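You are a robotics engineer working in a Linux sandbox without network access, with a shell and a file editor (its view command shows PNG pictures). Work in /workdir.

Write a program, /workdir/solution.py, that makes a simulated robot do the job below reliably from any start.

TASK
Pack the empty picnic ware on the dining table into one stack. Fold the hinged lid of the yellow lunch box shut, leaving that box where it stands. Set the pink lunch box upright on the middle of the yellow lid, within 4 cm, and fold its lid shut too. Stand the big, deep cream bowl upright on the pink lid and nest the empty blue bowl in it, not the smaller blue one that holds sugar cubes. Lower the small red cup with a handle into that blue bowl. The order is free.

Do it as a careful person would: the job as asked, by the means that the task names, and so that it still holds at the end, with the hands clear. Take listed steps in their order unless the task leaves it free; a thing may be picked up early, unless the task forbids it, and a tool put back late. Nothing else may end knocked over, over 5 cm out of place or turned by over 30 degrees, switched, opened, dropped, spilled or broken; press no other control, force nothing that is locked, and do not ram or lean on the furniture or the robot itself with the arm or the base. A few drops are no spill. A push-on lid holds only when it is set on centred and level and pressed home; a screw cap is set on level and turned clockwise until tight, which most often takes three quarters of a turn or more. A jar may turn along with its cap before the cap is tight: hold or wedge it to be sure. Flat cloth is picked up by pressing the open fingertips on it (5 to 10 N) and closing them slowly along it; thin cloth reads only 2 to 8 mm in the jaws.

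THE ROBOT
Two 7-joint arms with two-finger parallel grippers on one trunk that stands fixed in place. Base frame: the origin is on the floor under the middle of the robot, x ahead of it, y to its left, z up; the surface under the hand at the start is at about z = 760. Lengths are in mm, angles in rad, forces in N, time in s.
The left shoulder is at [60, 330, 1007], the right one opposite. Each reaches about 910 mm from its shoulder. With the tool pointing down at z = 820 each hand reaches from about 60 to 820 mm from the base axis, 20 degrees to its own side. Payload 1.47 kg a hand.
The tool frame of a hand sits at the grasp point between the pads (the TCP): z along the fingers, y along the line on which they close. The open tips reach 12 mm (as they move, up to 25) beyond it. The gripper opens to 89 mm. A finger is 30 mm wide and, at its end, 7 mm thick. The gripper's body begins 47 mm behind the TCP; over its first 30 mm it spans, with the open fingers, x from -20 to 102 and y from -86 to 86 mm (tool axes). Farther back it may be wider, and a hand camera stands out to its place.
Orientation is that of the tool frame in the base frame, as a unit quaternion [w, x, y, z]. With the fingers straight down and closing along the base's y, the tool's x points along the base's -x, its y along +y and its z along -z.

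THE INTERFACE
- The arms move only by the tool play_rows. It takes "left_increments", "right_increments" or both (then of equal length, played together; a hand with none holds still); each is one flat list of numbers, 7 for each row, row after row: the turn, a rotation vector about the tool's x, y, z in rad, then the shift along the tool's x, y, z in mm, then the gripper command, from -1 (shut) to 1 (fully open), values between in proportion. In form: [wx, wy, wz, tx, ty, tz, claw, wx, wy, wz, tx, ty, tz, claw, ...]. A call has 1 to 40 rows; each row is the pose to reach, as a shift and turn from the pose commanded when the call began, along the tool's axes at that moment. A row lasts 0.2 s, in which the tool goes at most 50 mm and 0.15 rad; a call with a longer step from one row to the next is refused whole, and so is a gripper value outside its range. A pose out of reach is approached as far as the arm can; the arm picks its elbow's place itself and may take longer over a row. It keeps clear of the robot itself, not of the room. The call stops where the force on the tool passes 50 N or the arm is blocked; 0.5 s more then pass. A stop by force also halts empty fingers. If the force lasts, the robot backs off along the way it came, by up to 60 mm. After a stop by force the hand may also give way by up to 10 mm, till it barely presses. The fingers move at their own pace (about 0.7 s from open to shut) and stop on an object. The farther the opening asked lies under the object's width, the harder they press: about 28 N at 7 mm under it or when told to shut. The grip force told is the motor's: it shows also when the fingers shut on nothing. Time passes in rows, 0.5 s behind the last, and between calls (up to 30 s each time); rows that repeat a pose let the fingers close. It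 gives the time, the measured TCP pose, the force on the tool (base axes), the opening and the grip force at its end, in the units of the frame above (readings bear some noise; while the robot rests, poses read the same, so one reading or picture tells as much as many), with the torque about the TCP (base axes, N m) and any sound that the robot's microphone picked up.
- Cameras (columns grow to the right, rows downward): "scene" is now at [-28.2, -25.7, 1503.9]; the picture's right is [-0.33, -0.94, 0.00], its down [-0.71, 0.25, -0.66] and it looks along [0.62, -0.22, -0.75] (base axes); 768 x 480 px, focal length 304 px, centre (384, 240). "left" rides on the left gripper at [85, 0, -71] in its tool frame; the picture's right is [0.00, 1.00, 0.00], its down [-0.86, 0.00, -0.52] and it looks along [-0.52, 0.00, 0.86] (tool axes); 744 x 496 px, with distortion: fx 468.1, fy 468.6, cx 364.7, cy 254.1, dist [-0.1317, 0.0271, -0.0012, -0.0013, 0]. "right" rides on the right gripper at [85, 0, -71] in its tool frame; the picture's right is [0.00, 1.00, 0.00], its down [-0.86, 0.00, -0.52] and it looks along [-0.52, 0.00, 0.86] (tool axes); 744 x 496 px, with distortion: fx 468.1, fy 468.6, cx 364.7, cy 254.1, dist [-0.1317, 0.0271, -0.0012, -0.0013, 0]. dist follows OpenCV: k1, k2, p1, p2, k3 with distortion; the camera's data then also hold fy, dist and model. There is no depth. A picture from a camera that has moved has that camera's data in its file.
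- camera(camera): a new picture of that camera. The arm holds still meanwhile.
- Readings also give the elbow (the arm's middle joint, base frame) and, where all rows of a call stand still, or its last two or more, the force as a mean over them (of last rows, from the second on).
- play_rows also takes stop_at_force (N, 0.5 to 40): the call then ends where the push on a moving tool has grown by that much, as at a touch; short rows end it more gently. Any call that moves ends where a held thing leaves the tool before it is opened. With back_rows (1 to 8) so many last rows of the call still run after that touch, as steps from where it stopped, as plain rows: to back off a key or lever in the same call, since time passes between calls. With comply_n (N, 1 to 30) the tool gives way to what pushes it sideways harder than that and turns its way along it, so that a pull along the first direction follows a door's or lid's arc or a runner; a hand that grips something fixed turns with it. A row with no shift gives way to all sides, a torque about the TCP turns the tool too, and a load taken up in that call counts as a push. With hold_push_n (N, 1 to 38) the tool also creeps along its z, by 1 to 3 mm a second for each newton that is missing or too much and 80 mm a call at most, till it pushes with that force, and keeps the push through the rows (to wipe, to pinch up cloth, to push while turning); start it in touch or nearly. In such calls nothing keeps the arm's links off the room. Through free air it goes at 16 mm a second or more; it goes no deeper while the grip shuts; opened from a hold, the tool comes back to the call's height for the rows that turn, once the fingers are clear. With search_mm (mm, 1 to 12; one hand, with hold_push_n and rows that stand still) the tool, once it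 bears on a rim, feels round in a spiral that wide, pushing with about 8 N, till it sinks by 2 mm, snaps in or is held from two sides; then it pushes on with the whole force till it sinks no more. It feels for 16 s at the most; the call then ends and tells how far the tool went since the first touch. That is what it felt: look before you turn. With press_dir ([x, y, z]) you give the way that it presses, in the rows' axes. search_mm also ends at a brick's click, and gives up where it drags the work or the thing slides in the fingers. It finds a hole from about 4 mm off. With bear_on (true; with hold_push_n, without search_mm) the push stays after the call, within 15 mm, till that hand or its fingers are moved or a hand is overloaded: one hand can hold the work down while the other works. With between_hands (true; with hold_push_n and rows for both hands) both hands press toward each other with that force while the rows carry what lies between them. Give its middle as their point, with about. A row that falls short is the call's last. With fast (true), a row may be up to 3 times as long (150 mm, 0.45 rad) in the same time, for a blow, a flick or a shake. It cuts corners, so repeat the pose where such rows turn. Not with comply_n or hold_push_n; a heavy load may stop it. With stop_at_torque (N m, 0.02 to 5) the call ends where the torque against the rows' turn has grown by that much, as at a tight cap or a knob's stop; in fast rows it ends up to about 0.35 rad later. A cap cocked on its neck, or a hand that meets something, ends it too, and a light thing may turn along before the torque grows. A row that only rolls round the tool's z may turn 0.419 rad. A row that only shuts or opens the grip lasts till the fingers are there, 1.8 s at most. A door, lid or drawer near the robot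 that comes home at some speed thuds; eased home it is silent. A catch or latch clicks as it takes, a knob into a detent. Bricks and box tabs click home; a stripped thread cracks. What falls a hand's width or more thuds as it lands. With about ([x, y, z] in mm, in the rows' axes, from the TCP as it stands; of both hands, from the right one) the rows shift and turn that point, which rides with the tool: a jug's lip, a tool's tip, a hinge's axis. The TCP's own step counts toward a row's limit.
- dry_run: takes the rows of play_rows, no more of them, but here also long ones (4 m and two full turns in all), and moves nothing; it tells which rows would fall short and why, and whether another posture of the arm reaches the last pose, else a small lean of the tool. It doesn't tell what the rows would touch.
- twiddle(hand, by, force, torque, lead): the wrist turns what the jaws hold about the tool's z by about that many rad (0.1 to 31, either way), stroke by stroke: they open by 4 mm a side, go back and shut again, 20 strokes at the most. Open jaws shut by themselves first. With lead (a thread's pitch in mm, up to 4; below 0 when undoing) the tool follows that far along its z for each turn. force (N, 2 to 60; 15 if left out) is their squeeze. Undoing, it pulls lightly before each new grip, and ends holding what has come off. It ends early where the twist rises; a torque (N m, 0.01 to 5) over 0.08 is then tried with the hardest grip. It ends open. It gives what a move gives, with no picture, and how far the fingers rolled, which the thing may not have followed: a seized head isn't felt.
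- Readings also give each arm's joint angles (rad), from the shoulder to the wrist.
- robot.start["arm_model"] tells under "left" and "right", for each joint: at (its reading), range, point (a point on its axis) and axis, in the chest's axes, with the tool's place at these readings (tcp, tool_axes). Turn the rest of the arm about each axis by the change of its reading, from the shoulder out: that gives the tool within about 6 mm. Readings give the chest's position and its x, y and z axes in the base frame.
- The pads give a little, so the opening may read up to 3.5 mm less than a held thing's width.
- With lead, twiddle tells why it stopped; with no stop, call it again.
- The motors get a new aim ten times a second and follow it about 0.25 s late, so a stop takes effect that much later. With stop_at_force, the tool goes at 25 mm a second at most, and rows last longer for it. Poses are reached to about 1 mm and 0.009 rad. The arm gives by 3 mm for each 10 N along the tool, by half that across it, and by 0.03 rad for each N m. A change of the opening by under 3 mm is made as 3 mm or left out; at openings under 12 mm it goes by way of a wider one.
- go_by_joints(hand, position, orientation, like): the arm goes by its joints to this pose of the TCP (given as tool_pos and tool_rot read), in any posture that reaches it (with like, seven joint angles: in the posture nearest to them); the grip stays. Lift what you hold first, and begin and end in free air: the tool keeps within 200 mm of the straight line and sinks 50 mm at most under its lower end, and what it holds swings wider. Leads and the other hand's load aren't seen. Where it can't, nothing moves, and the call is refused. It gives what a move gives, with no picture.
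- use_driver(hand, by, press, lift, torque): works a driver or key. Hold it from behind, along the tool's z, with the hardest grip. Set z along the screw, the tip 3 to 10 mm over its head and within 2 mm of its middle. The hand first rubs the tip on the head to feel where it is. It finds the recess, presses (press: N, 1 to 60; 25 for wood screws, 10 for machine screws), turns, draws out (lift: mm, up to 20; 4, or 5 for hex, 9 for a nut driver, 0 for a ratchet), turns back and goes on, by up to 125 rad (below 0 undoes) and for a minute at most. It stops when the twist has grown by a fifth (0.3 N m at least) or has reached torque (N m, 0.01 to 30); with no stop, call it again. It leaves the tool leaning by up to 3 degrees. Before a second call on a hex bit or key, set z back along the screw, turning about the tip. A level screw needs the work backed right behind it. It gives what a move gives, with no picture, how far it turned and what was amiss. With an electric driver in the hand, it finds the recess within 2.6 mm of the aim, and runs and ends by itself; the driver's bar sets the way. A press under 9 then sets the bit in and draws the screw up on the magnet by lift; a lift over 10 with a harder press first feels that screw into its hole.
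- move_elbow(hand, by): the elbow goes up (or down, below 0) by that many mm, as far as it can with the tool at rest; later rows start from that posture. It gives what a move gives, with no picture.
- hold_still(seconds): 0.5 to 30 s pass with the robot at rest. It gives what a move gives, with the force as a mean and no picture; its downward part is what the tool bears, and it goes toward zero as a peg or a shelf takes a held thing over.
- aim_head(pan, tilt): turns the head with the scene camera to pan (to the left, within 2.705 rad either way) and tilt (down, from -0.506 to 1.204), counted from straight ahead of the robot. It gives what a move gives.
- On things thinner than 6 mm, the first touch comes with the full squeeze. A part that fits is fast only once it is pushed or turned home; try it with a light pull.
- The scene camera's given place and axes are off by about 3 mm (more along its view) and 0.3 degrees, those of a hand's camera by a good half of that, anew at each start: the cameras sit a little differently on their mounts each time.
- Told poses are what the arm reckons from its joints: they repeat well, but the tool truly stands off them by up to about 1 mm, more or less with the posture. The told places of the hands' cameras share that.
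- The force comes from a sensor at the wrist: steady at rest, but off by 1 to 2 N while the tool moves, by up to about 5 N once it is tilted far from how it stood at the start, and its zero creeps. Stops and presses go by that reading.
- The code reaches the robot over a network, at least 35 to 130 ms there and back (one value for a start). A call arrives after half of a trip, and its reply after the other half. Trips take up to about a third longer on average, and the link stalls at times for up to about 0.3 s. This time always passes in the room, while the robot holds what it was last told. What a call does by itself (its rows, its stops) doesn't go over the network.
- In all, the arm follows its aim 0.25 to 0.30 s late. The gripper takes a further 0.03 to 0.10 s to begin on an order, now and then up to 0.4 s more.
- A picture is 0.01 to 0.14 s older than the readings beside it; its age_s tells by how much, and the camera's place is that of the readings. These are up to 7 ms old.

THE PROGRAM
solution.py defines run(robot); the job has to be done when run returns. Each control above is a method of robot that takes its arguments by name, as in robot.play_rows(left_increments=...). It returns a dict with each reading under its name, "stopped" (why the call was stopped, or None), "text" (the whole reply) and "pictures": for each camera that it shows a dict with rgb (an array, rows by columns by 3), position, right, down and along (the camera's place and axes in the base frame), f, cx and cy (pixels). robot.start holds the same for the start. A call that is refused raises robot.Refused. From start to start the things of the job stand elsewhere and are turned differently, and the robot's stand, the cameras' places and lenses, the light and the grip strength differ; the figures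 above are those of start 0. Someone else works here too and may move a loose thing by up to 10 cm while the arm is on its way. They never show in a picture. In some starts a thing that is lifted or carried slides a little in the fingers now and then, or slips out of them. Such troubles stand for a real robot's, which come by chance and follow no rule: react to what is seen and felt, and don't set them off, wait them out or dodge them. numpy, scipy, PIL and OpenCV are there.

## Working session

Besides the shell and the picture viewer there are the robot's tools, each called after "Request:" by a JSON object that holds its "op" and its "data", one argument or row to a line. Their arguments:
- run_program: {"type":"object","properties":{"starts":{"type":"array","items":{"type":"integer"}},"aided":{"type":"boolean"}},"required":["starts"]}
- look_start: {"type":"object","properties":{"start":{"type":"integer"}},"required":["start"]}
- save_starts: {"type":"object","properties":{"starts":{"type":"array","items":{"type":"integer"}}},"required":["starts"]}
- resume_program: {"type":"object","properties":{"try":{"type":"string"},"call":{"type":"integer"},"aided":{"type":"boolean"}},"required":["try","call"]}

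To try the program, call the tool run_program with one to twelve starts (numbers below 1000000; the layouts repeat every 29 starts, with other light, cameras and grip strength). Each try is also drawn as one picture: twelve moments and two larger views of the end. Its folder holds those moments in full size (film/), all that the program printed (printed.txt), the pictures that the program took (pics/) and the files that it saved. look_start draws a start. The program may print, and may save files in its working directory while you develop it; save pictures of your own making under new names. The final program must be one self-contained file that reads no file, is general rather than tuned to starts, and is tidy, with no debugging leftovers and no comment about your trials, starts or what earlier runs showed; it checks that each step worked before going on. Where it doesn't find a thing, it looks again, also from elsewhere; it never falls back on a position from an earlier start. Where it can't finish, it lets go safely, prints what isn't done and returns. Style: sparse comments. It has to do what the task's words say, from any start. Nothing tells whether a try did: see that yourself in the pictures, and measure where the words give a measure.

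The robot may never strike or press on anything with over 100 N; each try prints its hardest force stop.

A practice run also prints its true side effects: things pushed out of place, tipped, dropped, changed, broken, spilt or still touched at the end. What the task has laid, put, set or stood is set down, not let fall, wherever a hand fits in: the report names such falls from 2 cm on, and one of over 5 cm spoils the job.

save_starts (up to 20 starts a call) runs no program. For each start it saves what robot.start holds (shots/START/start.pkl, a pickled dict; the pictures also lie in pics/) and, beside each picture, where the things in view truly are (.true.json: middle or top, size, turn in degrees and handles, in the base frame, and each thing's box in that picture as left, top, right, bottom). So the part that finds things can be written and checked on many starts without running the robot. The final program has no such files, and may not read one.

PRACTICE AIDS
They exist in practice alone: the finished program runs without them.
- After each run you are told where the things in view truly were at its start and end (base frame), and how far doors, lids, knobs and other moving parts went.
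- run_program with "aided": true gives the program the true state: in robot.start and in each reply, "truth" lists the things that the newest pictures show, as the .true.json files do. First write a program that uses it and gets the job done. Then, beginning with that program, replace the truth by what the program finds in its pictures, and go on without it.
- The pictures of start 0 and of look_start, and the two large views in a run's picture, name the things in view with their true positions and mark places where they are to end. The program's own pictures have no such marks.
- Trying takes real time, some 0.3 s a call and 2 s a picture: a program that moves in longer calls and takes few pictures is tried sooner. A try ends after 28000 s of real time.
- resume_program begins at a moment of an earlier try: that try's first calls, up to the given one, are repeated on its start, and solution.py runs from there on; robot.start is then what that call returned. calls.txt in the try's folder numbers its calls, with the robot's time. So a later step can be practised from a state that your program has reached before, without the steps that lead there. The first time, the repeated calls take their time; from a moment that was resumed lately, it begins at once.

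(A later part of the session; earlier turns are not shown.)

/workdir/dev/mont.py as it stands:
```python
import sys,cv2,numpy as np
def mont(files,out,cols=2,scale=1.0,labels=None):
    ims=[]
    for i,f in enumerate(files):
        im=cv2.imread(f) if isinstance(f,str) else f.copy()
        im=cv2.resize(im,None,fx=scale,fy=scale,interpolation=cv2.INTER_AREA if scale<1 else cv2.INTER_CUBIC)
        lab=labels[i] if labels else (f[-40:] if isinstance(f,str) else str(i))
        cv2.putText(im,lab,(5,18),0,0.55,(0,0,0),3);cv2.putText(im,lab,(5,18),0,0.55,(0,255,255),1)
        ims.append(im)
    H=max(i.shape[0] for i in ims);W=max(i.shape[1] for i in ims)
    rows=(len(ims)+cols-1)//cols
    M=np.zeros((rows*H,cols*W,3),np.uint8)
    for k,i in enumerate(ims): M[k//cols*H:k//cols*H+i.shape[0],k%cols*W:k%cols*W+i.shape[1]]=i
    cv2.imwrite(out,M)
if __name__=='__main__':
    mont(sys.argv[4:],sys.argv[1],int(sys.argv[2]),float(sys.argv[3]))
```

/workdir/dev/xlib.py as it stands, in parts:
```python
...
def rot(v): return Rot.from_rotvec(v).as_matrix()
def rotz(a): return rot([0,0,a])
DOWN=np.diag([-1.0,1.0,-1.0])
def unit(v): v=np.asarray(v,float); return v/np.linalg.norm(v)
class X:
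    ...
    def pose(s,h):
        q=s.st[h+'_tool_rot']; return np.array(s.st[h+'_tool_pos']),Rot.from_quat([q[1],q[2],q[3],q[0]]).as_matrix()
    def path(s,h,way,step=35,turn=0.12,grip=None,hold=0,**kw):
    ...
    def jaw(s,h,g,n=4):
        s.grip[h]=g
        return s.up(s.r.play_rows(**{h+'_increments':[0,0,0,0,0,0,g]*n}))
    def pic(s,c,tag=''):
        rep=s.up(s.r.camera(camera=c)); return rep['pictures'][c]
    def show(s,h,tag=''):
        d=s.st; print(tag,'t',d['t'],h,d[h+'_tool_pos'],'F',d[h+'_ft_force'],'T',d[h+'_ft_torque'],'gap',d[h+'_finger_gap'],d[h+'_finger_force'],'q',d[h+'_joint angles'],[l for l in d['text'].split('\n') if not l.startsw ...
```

```bash
cd /workdir; grep -v "^\[{" runs/005_start3/printed.txt | sed -e 's/\["right joints[^]]*\]"\]//; s/\["left joints[^]]*\]"\]//' | cut -c1-230;  ls runs/005_start3/pics/*png | tr '\n' ' '; python3 dev/mont.py view/a.png 3 0.85 $(ls runs/005_start3/pics/0*_right.png | sed -n '2,4p;6p;7p;10p')
```

```text
 t 6.5 right [420.3, -379.3, 1100.0] F [-0.3, -0.2, 0.0] T [0.05, -0.04, 0.0] gap 88.8 0.0 q [-0.059, -0.38, -0.061, 2.035, -0.021, 1.487, -0.257] 
 t 10.1 right [390.4, -340.5, 1048.9] F [-0.1, -0.1, 0.0] T [0.0, -0.03, 0.0] gap 88.8 0.1 q [-0.342, -0.525, 0.243, 2.278, 0.122, 1.379, 1.414] 
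 t 11.9 right [370.2, -330.4, 900.1] F [0.2, -0.5, 0.2] T [0.02, 0.02, 0.02] gap 88.8 0.1 q [-0.295, -0.248, -0.129, 2.58, 0.648, 1.208, 0.794] 
 t 13.5 right [399.0, -330.1, 790.8] F [-0.1, 0.0, 0.4] T [-0.04, 0.01, -0.01] gap 88.8 0.1 q [-0.283, 0.108, -0.162, 2.66, 1.227, 0.958, 0.461] 
 t 15.0 right [370.3, -400.7, 859.0] F [-0.1, 0.2, -0.2] T [0.01, -0.01, 0.0] gap 88.8 0.0 q [-0.422, 0.168, -0.288, 2.351, 0.716, 1.447, 0.442] 
 t 17.3 left [299.7, -0.5, 1100.1] F [0.1, 0.0, 0.0] T [-0.01, 0.01, 0.0] gap 30.8 0.1 q [1.604, -0.279, -0.559, 1.897, -0.147, 1.485, -2.061] 
 t 19.1 left [227.2, -149.3, 1000.3] F [0.3, 0.0, -0.2] T [-0.01, 0.03, 0.0] gap 30.8 0.1 q [1.656, 0.12, -0.447, 1.813, 0.056, 1.223, -1.951] 
 t 20.9 left [228.2, -150.0, 920.4] F [0.1, 0.1, 0.2] T [-0.01, 0.01, -0.01] gap 30.8 0.0 q [1.709, 0.192, -0.503, 1.972, 0.113, 0.998, -1.993] 
105 t 22.4 left [245.5, -150.5, 933.0] F [-0.2, 0.1, 0.3] T [-0.01, 0.01, 0.01] gap 30.8 0.3 q [1.677, 0.206, -0.51, 1.916, 0.117, 1.049, -2.026] 
100 t 23.4 left [254.4, -150.4, 937.4] F [-0.4, 0.3, 0.3] T [-0.06, -0.03, -0.02] gap 30.8 0.1 q [1.665, 0.211, -0.513, 1.897, 0.11, 1.061, -2.028] 
95 t 24.4 left [263.9, -149.0, 940.2] F [-0.1, 0.3, 0.2] T [-0.02, 0.0, -0.01] gap 30.8 0.4 q [1.642, 0.218, -0.515, 1.881, 0.126, 1.073, -2.066] 
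90 t 25.5 left [274.0, -150.3, 944.0] F [-0.2, 0.3, 0.2] T [-0.05, -0.02, -0.01] gap 30.8 0.1 q [1.628, 0.23, -0.518, 1.857, 0.124, 1.084, -2.072] 
[('lunch box li', 90.7, [296.0, -150.0, 878.0]), ('lunch box', None, [391.0, 267.0, 781.0]), ('second lunch', 105.0, [355.0, 161.0, 870.0]), ('lunch box', None, [390.0, -150.0, 782.0])]
80 t 27.0 left [294.5, -150.7, 947.4] F [-0.1, 0.2, 0.2] T [-0.04, -0.02, 0.0] gap 30.8 0.1 q [1.583, 0.262, -0.518, 1.81, 0.148, 1.107, -2.135] 
70 t 28.4 left [315.6, -149.0, 947.3] F [0.2, 0.1, 0.1] T [-0.03, 0.02, -0.02] gap 30.8 0.0 q [1.541, 0.291, -0.52, 1.773, 0.164, 1.117, -2.171] 
60 t 29.9 left [335.5, -150.8, 944.1] F [0.0, 0.1, 0.0] T [-0.03, -0.01, 0.0] gap 30.8 0.0 q [1.532, 0.349, -0.559, 1.716, 0.201, 1.141, -2.224] 
[('lunch box li', 2.6, [392.0, -150.0, 830.0]), ('lunch box', None, [391.0, 267.0, 781.0]), ('second lunch', 105.0, [355.0, 161.0, 870.0]), ('lunch box', None, [390.0, -150.0, 782.0])]
50 t 31.4 left [354.5, -149.6, 936.3] F [0.1, 0.2, 0.1] T [-0.05, 0.01, 0.0] gap 30.8 0.1 q [1.492, 0.379, -0.553, 1.702, 0.215, 1.117, -2.264] 
40 t 32.9 left [373.1, -150.6, 925.6] F [-0.1, 0.1, 0.0] T [-0.02, -0.02, -0.01] gap 30.8 0.1 q [1.442, 0.435, -0.541, 1.651, 0.243, 1.127, -2.306] 
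30 t 34.3 left [388.8, -149.6, 912.9] F [-0.1, 0.1, -0.1] T [-0.02, -0.02, 0.0] gap 30.8 0.1 q [1.408, 0.468, -0.532, 1.646, 0.257, 1.093, -2.335] 
[('lunch box li', 2.6, [392.0, -150.0, 830.0]), ('lunch box', None, [391.0, 267.0, 781.0]), ('second lunch', 105.0, [355.0, 161.0, 870.0]), ('lunch box', None, [390.0, -150.0, 782.0])]
20 t 35.8 left [401.9, -150.3, 897.2] F [0.1, -0.1, 0.2] T [0.02, 0.02, -0.01] gap 30.8 0.1 q [1.367, 0.52, -0.515, 1.609, 0.281, 1.093, -2.365] 
15 t 36.9 left [407.0, -150.0, 887.5] F [0.0, 0.1, 0.1] T [-0.02, 0.0, -0.01] gap 30.8 0.0 q [1.382, 0.539, -0.541, 1.623, 0.305, 1.059, -2.386] 
10 t 37.9 left [411.5, -150.2, 877.9] F [0.2, 0.0, 0.1] T [0.0, 0.02, 0.0] gap 30.8 0.0 q [1.361, 0.564, -0.529, 1.613, 0.319, 1.052, -2.402] 
[('lunch box li', 2.6, [392.0, -150.0, 830.0]), ('lunch box', None, [391.0, 267.0, 781.0]), ('second lunch', 105.0, [355.0, 161.0, 870.0]), ('lunch box', None, [390.0, -150.0, 782.0])]
5 t 39.0 left [416.0, -149.3, 868.7] F [0.1, 0.0, 0.3] T [0.0, 0.0, 0.0] gap 30.8 0.1 q [1.354, 0.578, -0.524, 1.62, 0.321, 1.028, -2.407] 
2 t 39.8 left [418.4, -150.3, 864.2] F [-0.6, 0.3, 2.8] T [-0.06, 0.0, -0.01] gap 30.8 0.1 q [1.339, 0.597, -0.515, 1.597, 0.328, 1.04, -2.412] 
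0 t 40.7 left [418.9, -151.2, 863.4] F [-1.2, 0.1, 7.1] T [0.07, -0.03, 0.01] gap 31.2 1.2 q [1.34, 0.593, -0.513, 1.609, 0.328, 1.021, -2.412] 
[('lunch box li', 2.0, [393.0, -150.0, 830.0]), ('lunch box', None, [391.0, 267.0, 781.0]), ('second lunch', 105.0, [355.0, 161.0, 870.0]), ('lunch box', None, [391.0, -150.0, 782.0])]
-2 t 41.7 left [420.3, -151.3, 859.1] F [-2.4, 0.3, 14.0] T [0.09, 0.06, 0.06] gap 31.6 2.1 q [1.33, 0.602, -0.506, 1.606, 0.333, 1.016, -2.419] ["left joints allow a turn about the tool's z of: [0.698, -5.934]", 'heard: click']
-4 t 43.4 left [420.9, -152.1, 859.4] F [-4.5, 1.9, 25.5] T [0.13, 0.12, 0.08] gap 28.3 5.3 q [1.325, 0.606, -0.501, 1.599, 0.332, 1.019, -2.419] 
STOPPED stopped in row 3 (left hand): the held thing left the tool; the commanded pose is now the measured one
runs/005_start3/pics/000_left.png runs/005_start3/pics/000_right.png runs/005_start3/pics/000_scene.png runs/005_start3/pics/007_right.png runs/005_start3/pics/009_right.png runs/005_start3/pics/011_right.png runs/005_start3/pics/021_right.png runs/005_start3/pics/026_right.png runs/005_start3/pics/031_right.png runs/005_start3/pics/035_right.png runs/005_start3/pics/040_right.png runs/005_start3/pics/044_right.png 
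```

View /workdir/view/a.png

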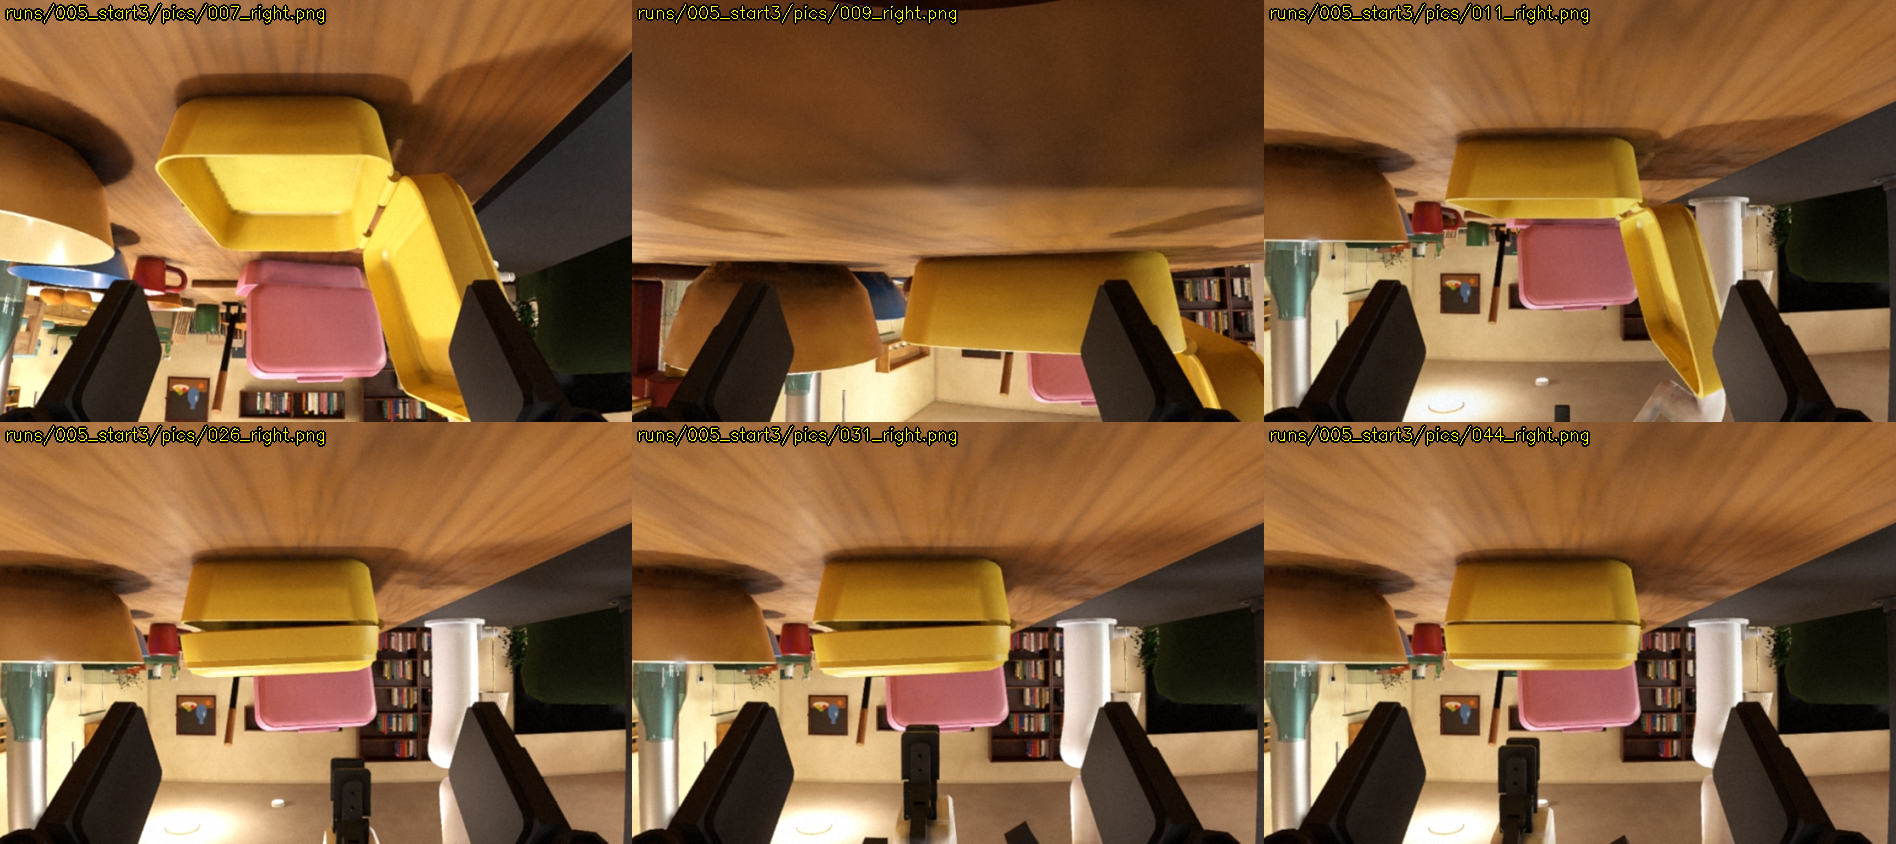

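```bash
cd /workdir; cat > dev/cam.py <<'E'
import json,cv2,numpy as np
def load(png):
    d=json.load(open(png[:-4]+'.json'))
    for k in('position','right','down','along','dist'):
        if k in d: d[k]=np.array(d[k],float)
    d['rgb']=cv2.imread(png)[:,:,::-1].copy(); return d
def proj(d,P):
    P=np.asarray(P,float)-d['position']; z=P@d['along']; x=P@d['right']/z; y=P@d['down']/z
    if 'dist' in d:
        k1,k2,p1,p2,k3=d['dist']; r=x*x+y*y; f=1+k1*r+k2*r*r
        x,y=x*f+2*p1*x*y+p2*(r+2*x*x),y*f+p1*(r+2*y*y)+2*p2*x*y
    return np.stack([d['cx']+d['f']*x,d['cy']+d.get('fy',d['f'])*y],-1)
def ray(d,uv):
    uv=np.asarray(uv,float).reshape(-1,1,2)
    K=np.array([[d['f'],0,d['cx']],[0,d.get('fy',d['f']),d['cy']],[0,0,1]])
    n=cv2.undistortPoints(uv,K,d.get('dist',np.zeros(5))).reshape(-1,2)
    return n[:,:1]*d['right']+n[:,1:]*d['down']+d['along']
def onplane(d,uv,ax,val):
    r=ray(d,uv); t=(val-d['position'][ax])/r[:,ax]; return d['position']+r*t[:,None]
def rrect(a,b,r,n=8):
    P=[]
    for k,(sx,sy) in enumerate([(1,1),(-1,1),(-1,-1),(1,-1)]):
        t=np.linspace(0,np.pi/2,n)+k*np.pi/2
        P.append(np.c_[sx*(a-r)+r*np.cos(t),sy*(b-r)+r*np.sin(t)])
    P=np.vstack(P); Q=np.vstack([P,P[:1]])
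    return np.vstack([np.linspace(Q[i],Q[i+1],10 if np.linalg.norm(Q[i]-Q[i+1])>10 else 1,endpoint=False) for i in range(len(P))])
def draw(d,curves,box=None,s=3,col=(255,0,0)):
    im=cv2.resize(d['rgb'][:,:,::-1],None,fx=s,fy=s,interpolation=cv2.INTER_CUBIC)
    for C in curves:
        uv=(proj(d,C)+0.5)*s-0.5
        cv2.polylines(im,[np.round(uv*8).astype(np.int32)],True,col,1,cv2.LINE_AA,3)
    if box: im=im[box[1]*s:box[3]*s,box[0]*s:box[2]*s]
    return im
E
cat > dev/g1.py <<'E'
import sys; sys.path.insert(0,'dev')
from cam import *; from mont import mont
def box(c,ang):
    out=[]
    def ring(a,b,r,z): P=rrect(a,b,r); return np.c_[P,np.full(len(P),z)]
    out+=[ring(68,105,22,43)+c, ring(63,100,20,2)+c]
    a=np.radians(ang); R=np.array([[np.cos(a),0,-np.sin(a)],[0,1,0],[np.sin(a),0,np.cos(a)]]); H=np.array([-71,0,44])
    for L in [ring(68,105,22,44),ring(68,105,22,66),ring(60,97,18,74)]: out.append((L-H)@R.T+H+c)
    return out
ims=[]
for f,c,a,b in [('004_start3/pics/003_right',[390,-150,760],105,(170,0,570,330)),('005_start3/pics/007_right',[390,-150,760],105,(170,90,600,490)),('005_start3/pics/011_right',[390,-150,760],105,(190,140,580,490)),('005_start3/pics/044_right',[391,-148,760],0,(190,140,480,320))]:
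    d=load('runs/'+f+'.png'); ims.append(draw(d,box(np.array(c),a),b,2))
mont(ims,'view/a.png',2)
E
python3 dev/g1.py
```

```text
(no output)
```

View /workdir/view/a.png

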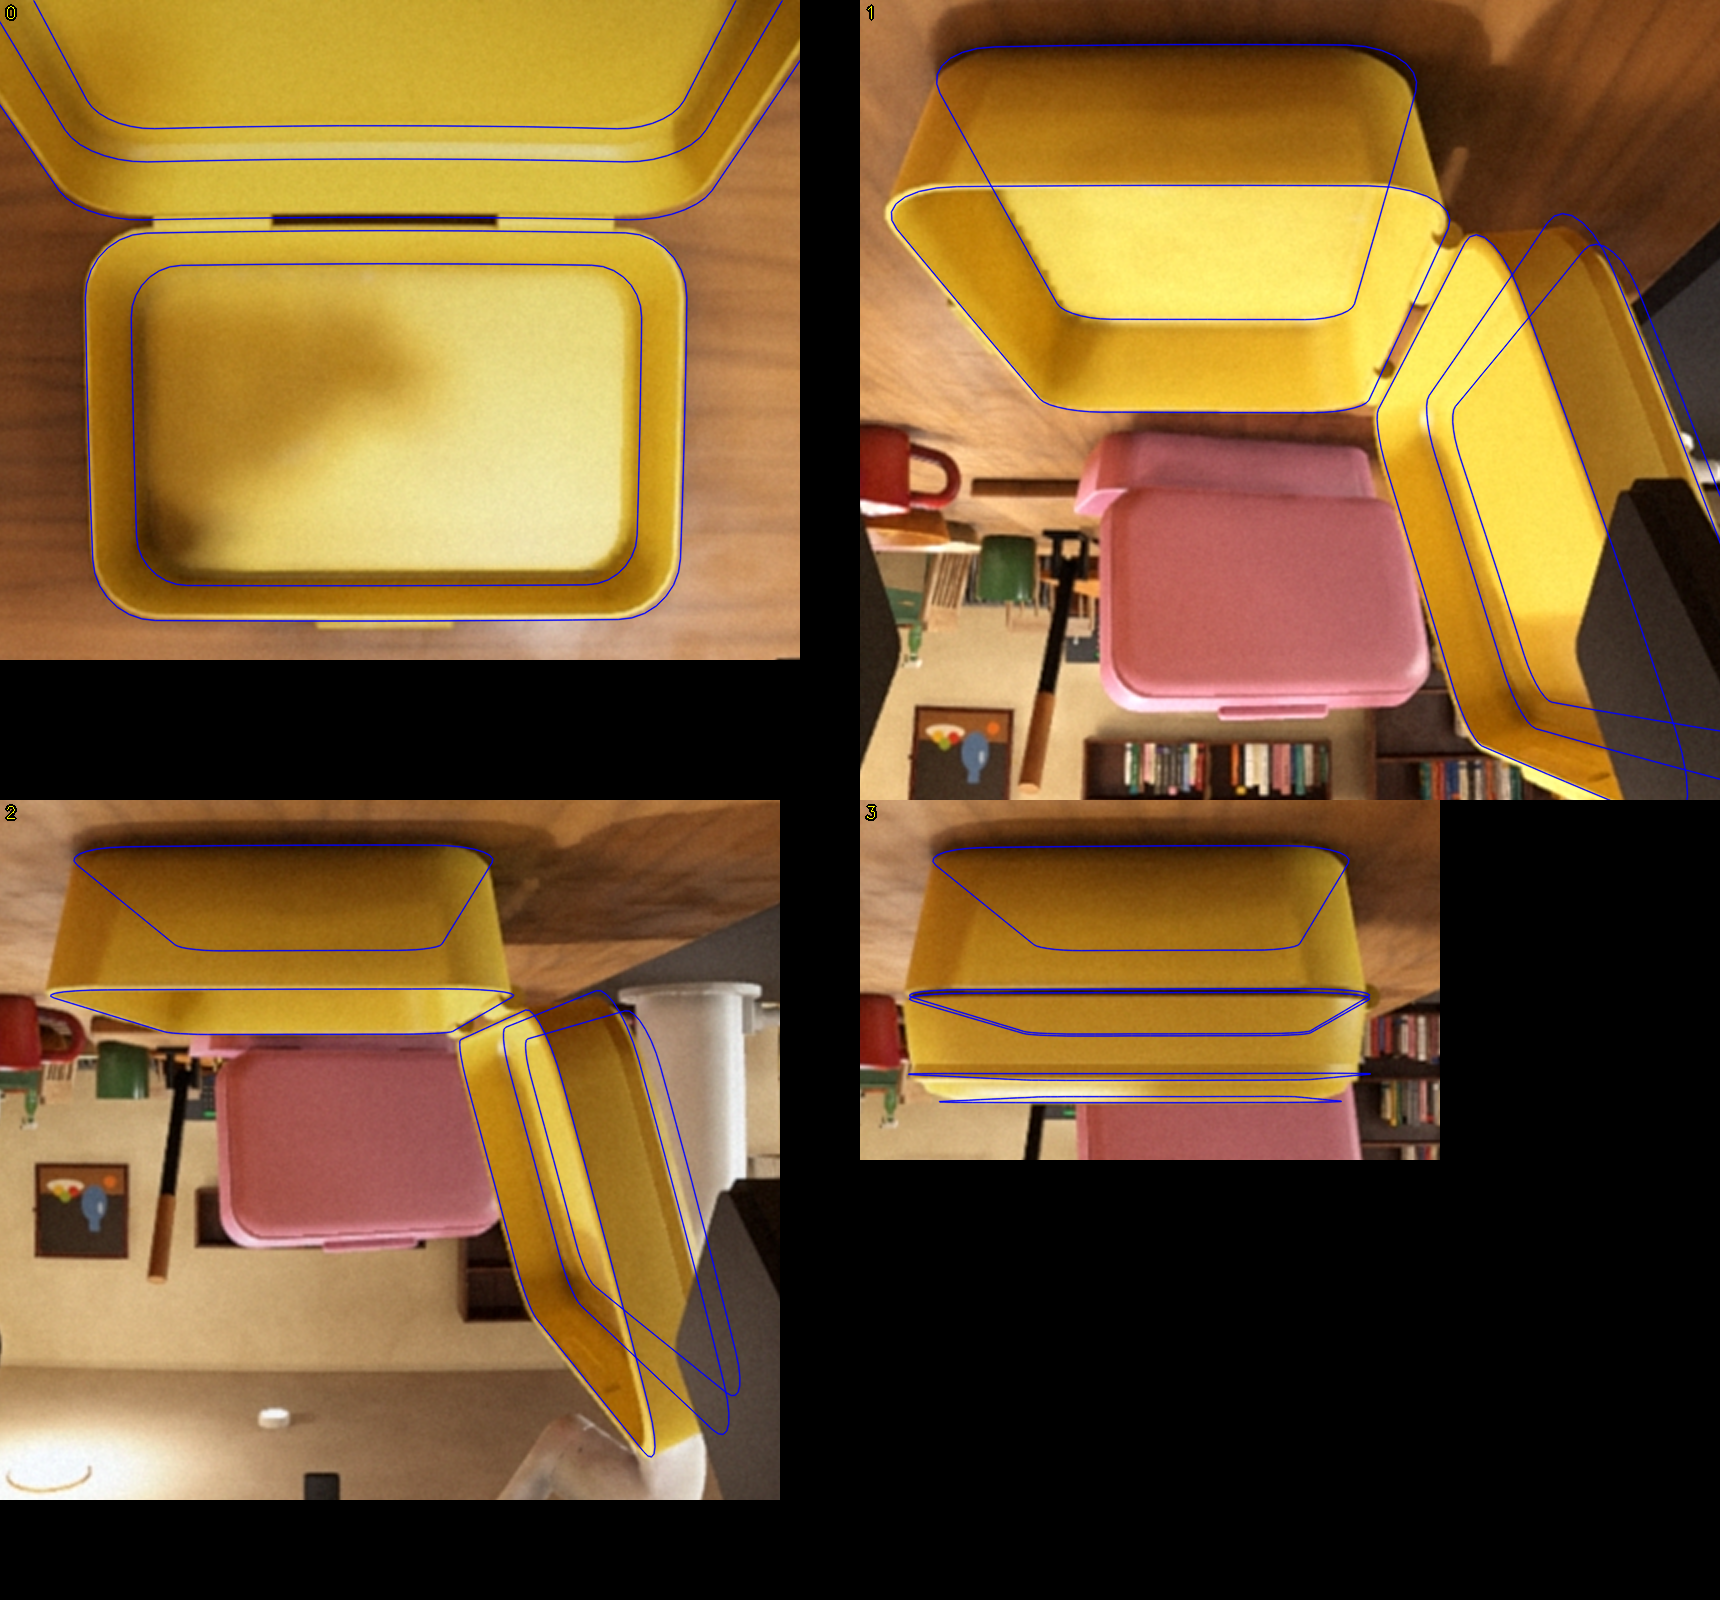

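```bash
cd /workdir; cat > dev/g2.py <<'E'
import sys; sys.path.insert(0,'dev')
from cam import *; from mont import mont
t=np.linspace(0,2*np.pi,90)
def bowl(c,prof): return [np.c_[r*np.cos(t),r*np.sin(t),np.full(len(t),z)]+c for r,z in prof]
cream=[(85,71),(78,45),(66,20),(45,5),(40,0)]
blue=[(75,61),(69,40),(58,18),(40,5)]
ims=[]
for f,c,p,b,s in [('005_start3/pics/009_right',[600,-180,760],cream,(20,280,320,470),3),('005_start3/pics/007_right',[600,-180,760],cream,(0,120,200,340),3),('004_start3/pics/035_right',[600,-180,760],cream,(120,10,600,450),1),('004_start3/pics/041_left',[675,43,760],blue,(150,180,540,496),1)]:
    d=load('runs/'+f+'.png'); ims.append(draw(d,bowl(np.array(c),p),b,s))
mont(ims,'view/a.png',2)
E
python3 dev/g2.py
```

```text
(no output)
```

View /workdir/view/a.png

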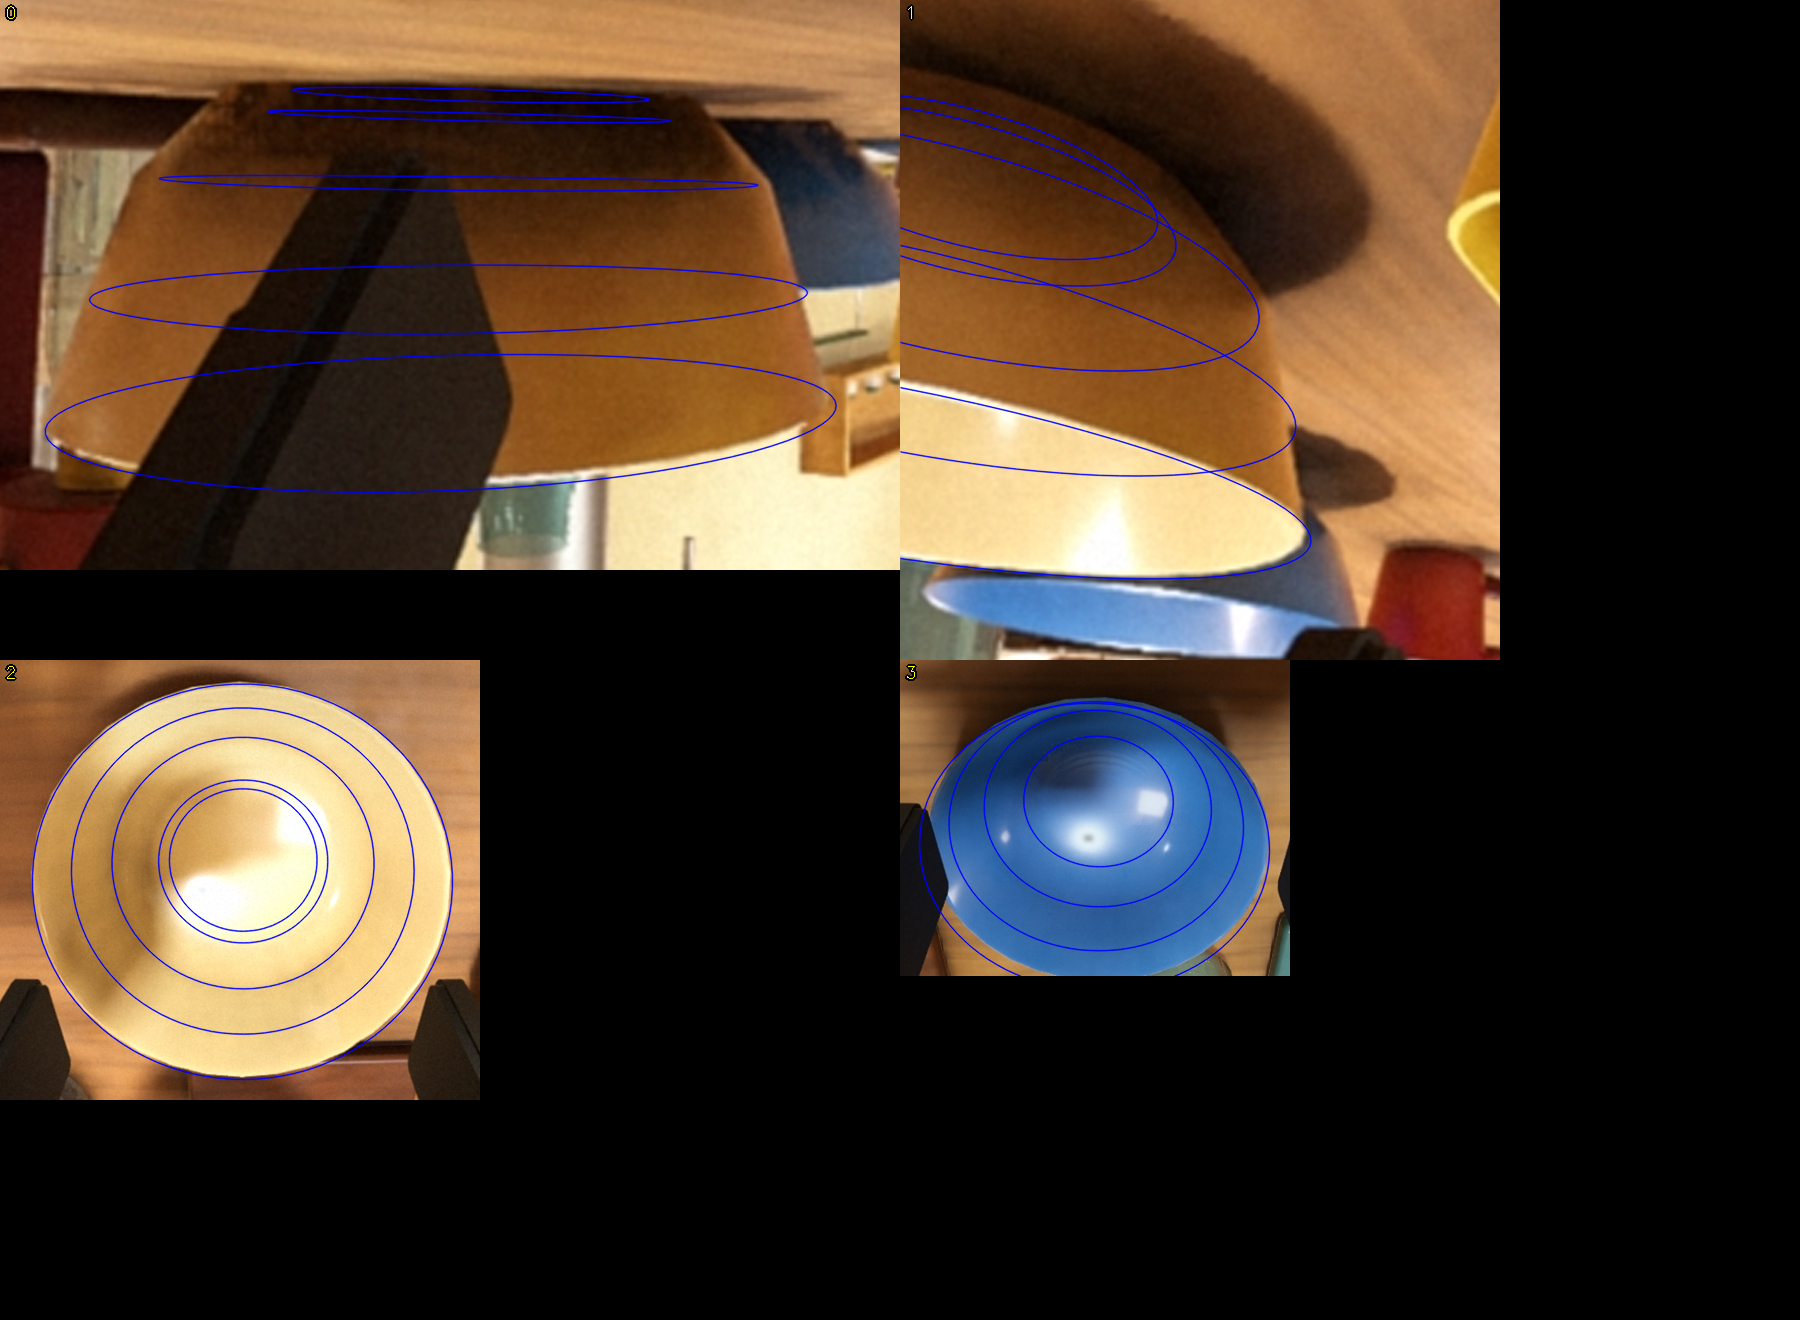

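```bash
cd /workdir; cat >> dev/xlib.py <<'E'
import sys
sys.stdout=open('log.txt','w',buffering=1)
def frame(z,y):
    z=unit(z); y=unit(y-z*(np.dot(y,z))); return np.c_[np.cross(y,z),y,z]
def dirn(a): return np.array([np.cos(a),np.sin(a),0])
SH={'left':np.array([60,330,1007.]),'right':np.array([60,-330,1007.])}
def split(h,p,R):
    A=R@DOWN; q=Rot.from_matrix(A).as_quat(); yaw=2*np.arctan2(q[2],q[3]); lean=Rot.from_matrix(rotz(-yaw)@A).as_rotvec()
    w=p-247*R[:,2]-SH[h]; th=np.arctan2(w[1],w[0]); s=1 if h=='left' else -1
    yaw=th+s*((s*(yaw-th)+0.1)%(2*np.pi)-0.1)
    return np.r_[p,yaw,lean[:2]]
def join(v): return v[:3],rotz(v[3])@rot([v[4],v[5],0])@DOWN
def mv(x,h,way,speed=35,turn=0.13,**kw):
    v=split(h,*x.pose(h)); W=[]
    for p,R in way:
        u=split(h,np.asarray(p,float),R); n=max(1,int(np.ceil(max(np.linalg.norm(u[:3]-v[:3])/speed,np.linalg.norm(u[3:]-v[3:])/turn))))
        W+=[join(v+(u-v)*k/n) for k in range(1,n+1)]; v=u
    return x.path(h,W,step=50,turn=0.15,**kw)
def gapcmd(g): return g/44.4-1
E
cat > dev/x3.py <<'E'
def run(robot):
    x=X(robot)
    def tr(*names):
        x.pic('scene')
        for t in x.last['truth']:
            if any(n in t['name'] for n in names): print('    ',{k:v for k,v in t.items() if k in('name','centre','now','yaw','tilt','foot_top_z')})
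    def box(n):
        t=x.truth[n]; f=np.cross(Z,unit(t['axis'])); return np.array(t['pivot'])+71*f-44*Z,f
    def shut(h,c,f):
        R=frame(-Z,np.cross(Z,-f)); H=c-71*f+44*Z
        def pt(a,r=115,n=30):
            a=np.radians(a); return H+(r*np.cos(a)-n*np.sin(a)-15)*f+(r*np.sin(a)+n*np.cos(a)+25)*Z
        mv(x,h,[(pt(115)*[1,1,0]+1100*Z,R)],grip=-1); x.show(h,'above')
        mv(x,h,[(pt(115),R)],20); x.show(h,'behind')
        mv(x,h,[(pt(a),R) for a in range(110,55,-5)],20); x.show(h,'over'); tr('lid')
        mv(x,h,[(c+45*f+(74+25+15)*Z,R)],25); x.pic(h)
        mv(x,h,[(c+45*f+(74+25-5)*Z,R)],3,stop_at_force=3); x.show(h,'touch')
        p,_=x.pose(h)
        for F in (8,14,22,30,38):
            x.up(robot.play_rows(**{h+'_increments':[0,0,0,0,0,0,-1]*8},hold_push_n=F)); x.show(h,'press %d'%F)
            if 'click' in x.last['text']: break
        mv(x,h,[(c+45*f+300*Z,R)]); tr('lunch')
    # gripper pictures
    mv(x,'left',[([420,100,1100],frame(-Z,np.array([1.,0,0])))]); x.show('left')
    mv(x,'right',[([330,-250,1130],frame([0,1,-0.6],np.array([1.,0,0])))]); x.show('right'); x.pic('right')
    mv(x,'left',[([420,100,1100],frame(-Z,np.array([0,-1.,0])))]); x.show('left'); x.pic('right')
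    mv(x,'left',[([290,520,1150],frame(-Z,np.array([0,-1.,0])))]); x.show('left')
    mv(x,'right',[([480,-130,1100],frame([1,1,-0.8],np.array([1.,-1,0])))]); x.show('right'); x.pic('right')
    c,f=box('lunch box lid')
    shut('right',c,f)
    mv(x,'right',[([290,-520,1150],frame(-Z,np.array([0,-1.,0])))]); x.show('right'); robot.aim_head(pan=0.05,tilt=0.95); tr('lunch')
    # pink
    pc,pf=box('second lunch box lid')
    def wall(c,f,s):
        e=s*np.cross(Z,f); w=np.radians(7); z=-Z*np.cos(w)-e*np.sin(w)
        R=frame(z,np.cross(z,f)); return c-24*f+104*e+43*Z+z*(30-25),R
    h='left'; p,R=wall(pc,pf,1)
    mv(x,h,[(p*[1,1,0]+1100*Z+30*pf,R)],grip=gapcmd(36)); x.show(h); x.pic(h)
    mv(x,h,[(p-60*R[:,2]+20*pf,R)]); x.pic(h)
    mv(x,h,[(p-40*R[:,2],R),(p,R)],8,stop_at_force=5); x.show(h,'at wall'); x.pic(h)
    x.jaw(h,-1,1); x.show(h,'shut'); tr('lunch')
    mv(x,h,[(p+100*Z,R)],15); x.show(h,'lifted'); x.pic(h); tr('lunch')
    q,Q=wall(c+74*Z,f,1)
    mv(x,h,[(q+26*Z,Q)],20,0.08); x.show(h,'over'); x.pic(h); tr('lunch')
    mv(x,h,[(q-10*Z,Q)],3,stop_at_force=3); x.show(h,'down %s'%q); tr('lunch')
    x.jaw(h,gapcmd(24),1); p,R=x.pose(h)
    mv(x,h,[(p-50*R[:,2],R),(p*[1,1,0]+1100*Z+30*f,R)],20); tr('lunch')
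    mv(x,'left',[([290,520,1150],frame(-Z,np.array([0,-1.,0])))])
    shut('right',c+74*Z,f)
    def rim(c,r,hh,a,s,depth):
        e=dirn(a); w=np.radians(16); z=-Z*np.cos(w)-e*np.sin(w)
        return c+e*(r-2)+hh*Z+z*(depth-25),frame(z,s*e)
    def carry(h,p,R,q,Q,name,g0,g1):
        mv(x,h,[((p-150*R[:,2])*[1,1,0]+1080*Z,R)],grip=gapcmd(g0)); x.show(h,name); x.pic(h)
        mv(x,h,[(p-100*R[:,2],R)]); x.pic(h)
        mv(x,h,[(p-50*R[:,2],R)]); 
        mv(x,h,[(p,R)],8,stop_at_force=5); x.show(h,'at'); x.pic(h); tr(name)
        x.jaw(h,-1,1); x.show(h,'shut'); tr(name)
        mv(x,h,[(p+30*Z,R)],10); x.show(h,'lifted'); x.pic(h); tr(name)
        up=q[2]+(30 if name=='mixing' else 85)
        mv(x,h,[((p-150*R[:,2])*[1,1,0]+up*Z,R),(q*[1,1,0]+up*Z,Q)],20,0.08); x.show(h,'over'); x.pic(h); tr(name)
        mv(x,h,[(q+25*Z,Q)],12)
        mv(x,h,[(q-10*Z,Q)],3,stop_at_force=3); x.show(h,'down %s'%q); x.pic(h); tr('bowl','cup')
        x.jaw(h,gapcmd(g1),1); x.show(h,'open'); p,R=x.pose(h); tr('bowl','cup')
        mv(x,h,[(p-40*R[:,2],R)],6); x.show(h,'out'); mv(x,h,[(p-120*R[:,2],R)],20); x.pic(h); tr('bowl','cup')
    b=np.array(x.truth['mixing bowl']['centre'])*[1,1,0]+760*Z
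    carry('right',*rim(b,85,70,-np.pi/2,1,30),*rim(c+148*Z,85,70,-np.pi/2,1,30),'mixing',36,24)
    mv(x,'right',[([290,-520,1150],frame(-Z,np.array([0,-1.,0])))])
    b=np.array(x.truth['soup bowl']['centre'])*[1,1,0]+760*Z
    carry('left',*rim(b,75,60,2.5,-1,22),*rim(c+156*Z-3*dirn(2.0),75,60,2.0,-1,22),'soup',36,13)
    t=x.truth['coffee cup']; hd=unit((np.array(t['handles'][0])-t['centre'])*[1,1,0]); b=np.array(t['centre'])*[1,1,0]+760*Z-19*hd*0
    print(t)
    def cup(b,d):
        z=-Z*np.cos(.52)+d*np.sin(.52); return b+48*Z,frame(z,np.cross(d,Z))
    carry('left',*cup(b,-hd),*cup(c+164*Z,dirn(-0.9)),'cup',80,72)
    mv(x,'left',[([290,520,1150],frame(-Z,np.array([0,-1.,0])))]); tr('')
E
cat dev/xlib.py dev/x3.py > solution.py; python3 - <<'E'
import sys; sys.path.insert(0,'dev')
from cam import *
from mont import mont
t=np.linspace(0,2*np.pi,90)
d=load('runs/004_start3/pics/041_left.png')
cv2.imwrite('view/a.png',draw(d,[np.c_[28.5*np.cos(t)+617,28.5*np.sin(t)+201,np.full(90,815)]],(560,120,744,360),3))
E
```

```text
(no output)
```

View /workdir/view/a.png

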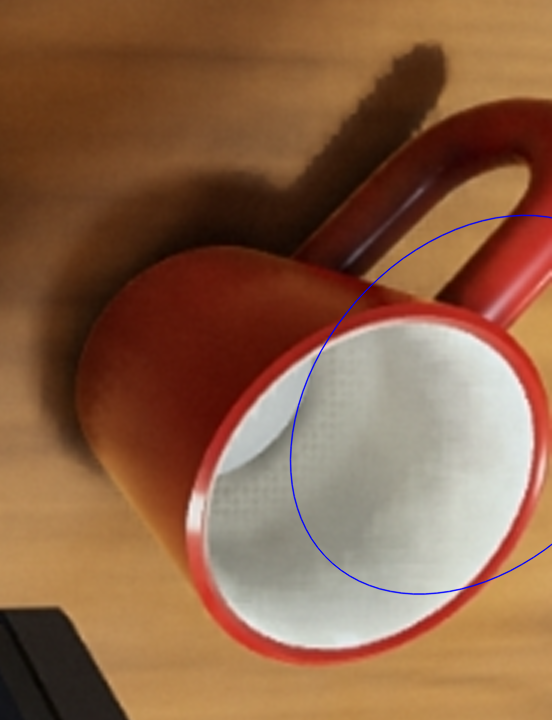

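```bash
cd /workdir; sed -i 's/-19\*hd\*0/-19*hd/' dev/x3.py; cat dev/xlib.py dev/x3.py > solution.py
```

```text
(no output)
```

Request:
{"op": "run_program", "data": {
  "starts": [3],
  "aided": true
}}

```text
start 3: the program ran to its end; ended at 178 s after 134 calls; force stops 0; side effects: mixing bowl tipped; soup bowl is still touched; picture: runs/006_start3/film.png
truly, at the start (base frame, mm): lunch box lid middle [278.0, -150.0, 870.0], turned to 105.0 degrees (shut 0.0, open 105.0); lunch box middle [391.0, 267.0, 781.0], turned 161.0 degrees; second lunch box lid middle [355.0, 161.0, 870.0], turned to 105.0 degrees (shut 0.0, open 105.0); mixing bowl middle [600.0, -180.0, 795.0], turned 90.0 degrees; soup bowl middle [675.0, 43.0, 791.0], turned -104.0 degrees; coffee cup middle [617.0, 201.0, 788.0], turned 145.0 degrees; lunch box middle [390.0, -150.0, 781.0], turned 90.0 degrees; soda siphon stand gas button middle [830.0, 220.0, 1170.0], slid to -0.0 (shut 0.0, open 6.0); soda stand head middle [830.0, 220.0, 1145.0], slid to 0.0 (shut 0.0, open 150.0); nutcracker lever middle [580.0, 579.0, 939.0], turned to 0.0 degrees (shut 0.0, open 60.0)
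truly, at the end (base frame, mm): lunch box lid middle [394.0, -150.0, 827.0], turned to -0.0 degrees (shut 0.0, open 105.0); lunch box middle [401.0, -150.0, 856.0], turned 96.0 degrees; second lunch box lid middle [404.0, -150.0, 902.0], turned to -0.0 degrees (shut 0.0, open 105.0); mixing bowl middle [279.0, -212.0, 825.0], turned 90.0 degrees; soup bowl middle [159.0, -211.0, 785.0], turned -133.0 degrees; coffee cup middle [604.0, 170.0, 779.0], turned 103.0 degrees; nutcracker lever middle [580.0, 579.0, 939.0], turned to 0.0 degrees (shut 0.0, open 60.0); music box lid middle [568.0, -480.0, 840.0], turned to -0.0 degrees (shut 0.0, open 100.0)
truly, parts that move: lunch box lid turns from 0 (shut) to 105 (open) degrees: 105 at the start, -0 to 105 on the way, -0 at the end; second lunch box lid turns from 0 (shut) to 105 (open) degrees: 105 at the start, -0 to 105 on the way, -0 at the end; soda siphon stand gas button slides from 0 (shut) to 6 (open) mm: -0 at the start, -0 to -0 on the way, -0 at the end; soda stand head slides from 0 (shut) to 150 (open) mm: 0 at the start, 0 to 0 on the way, 0 at the end; nutcracker lever turns from 0 (shut) to 60 (open) degrees: 0 at the start, 0 to 0 on the way, 0 at the end; music box lid turns from 0 (shut) to 100 (open) degrees: -0 at the start, -0 to -0 on the way, -0 at the end; coffee mill crank turns from 0 (shut) to 360 (open) degrees: 0 at the start, 0 to 0 on the way, 0 at the end; metronome weight slides from 0 (shut) to 90 (open) mm: 45 at the start, 45 to 45 on the way, 45 at the end
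```

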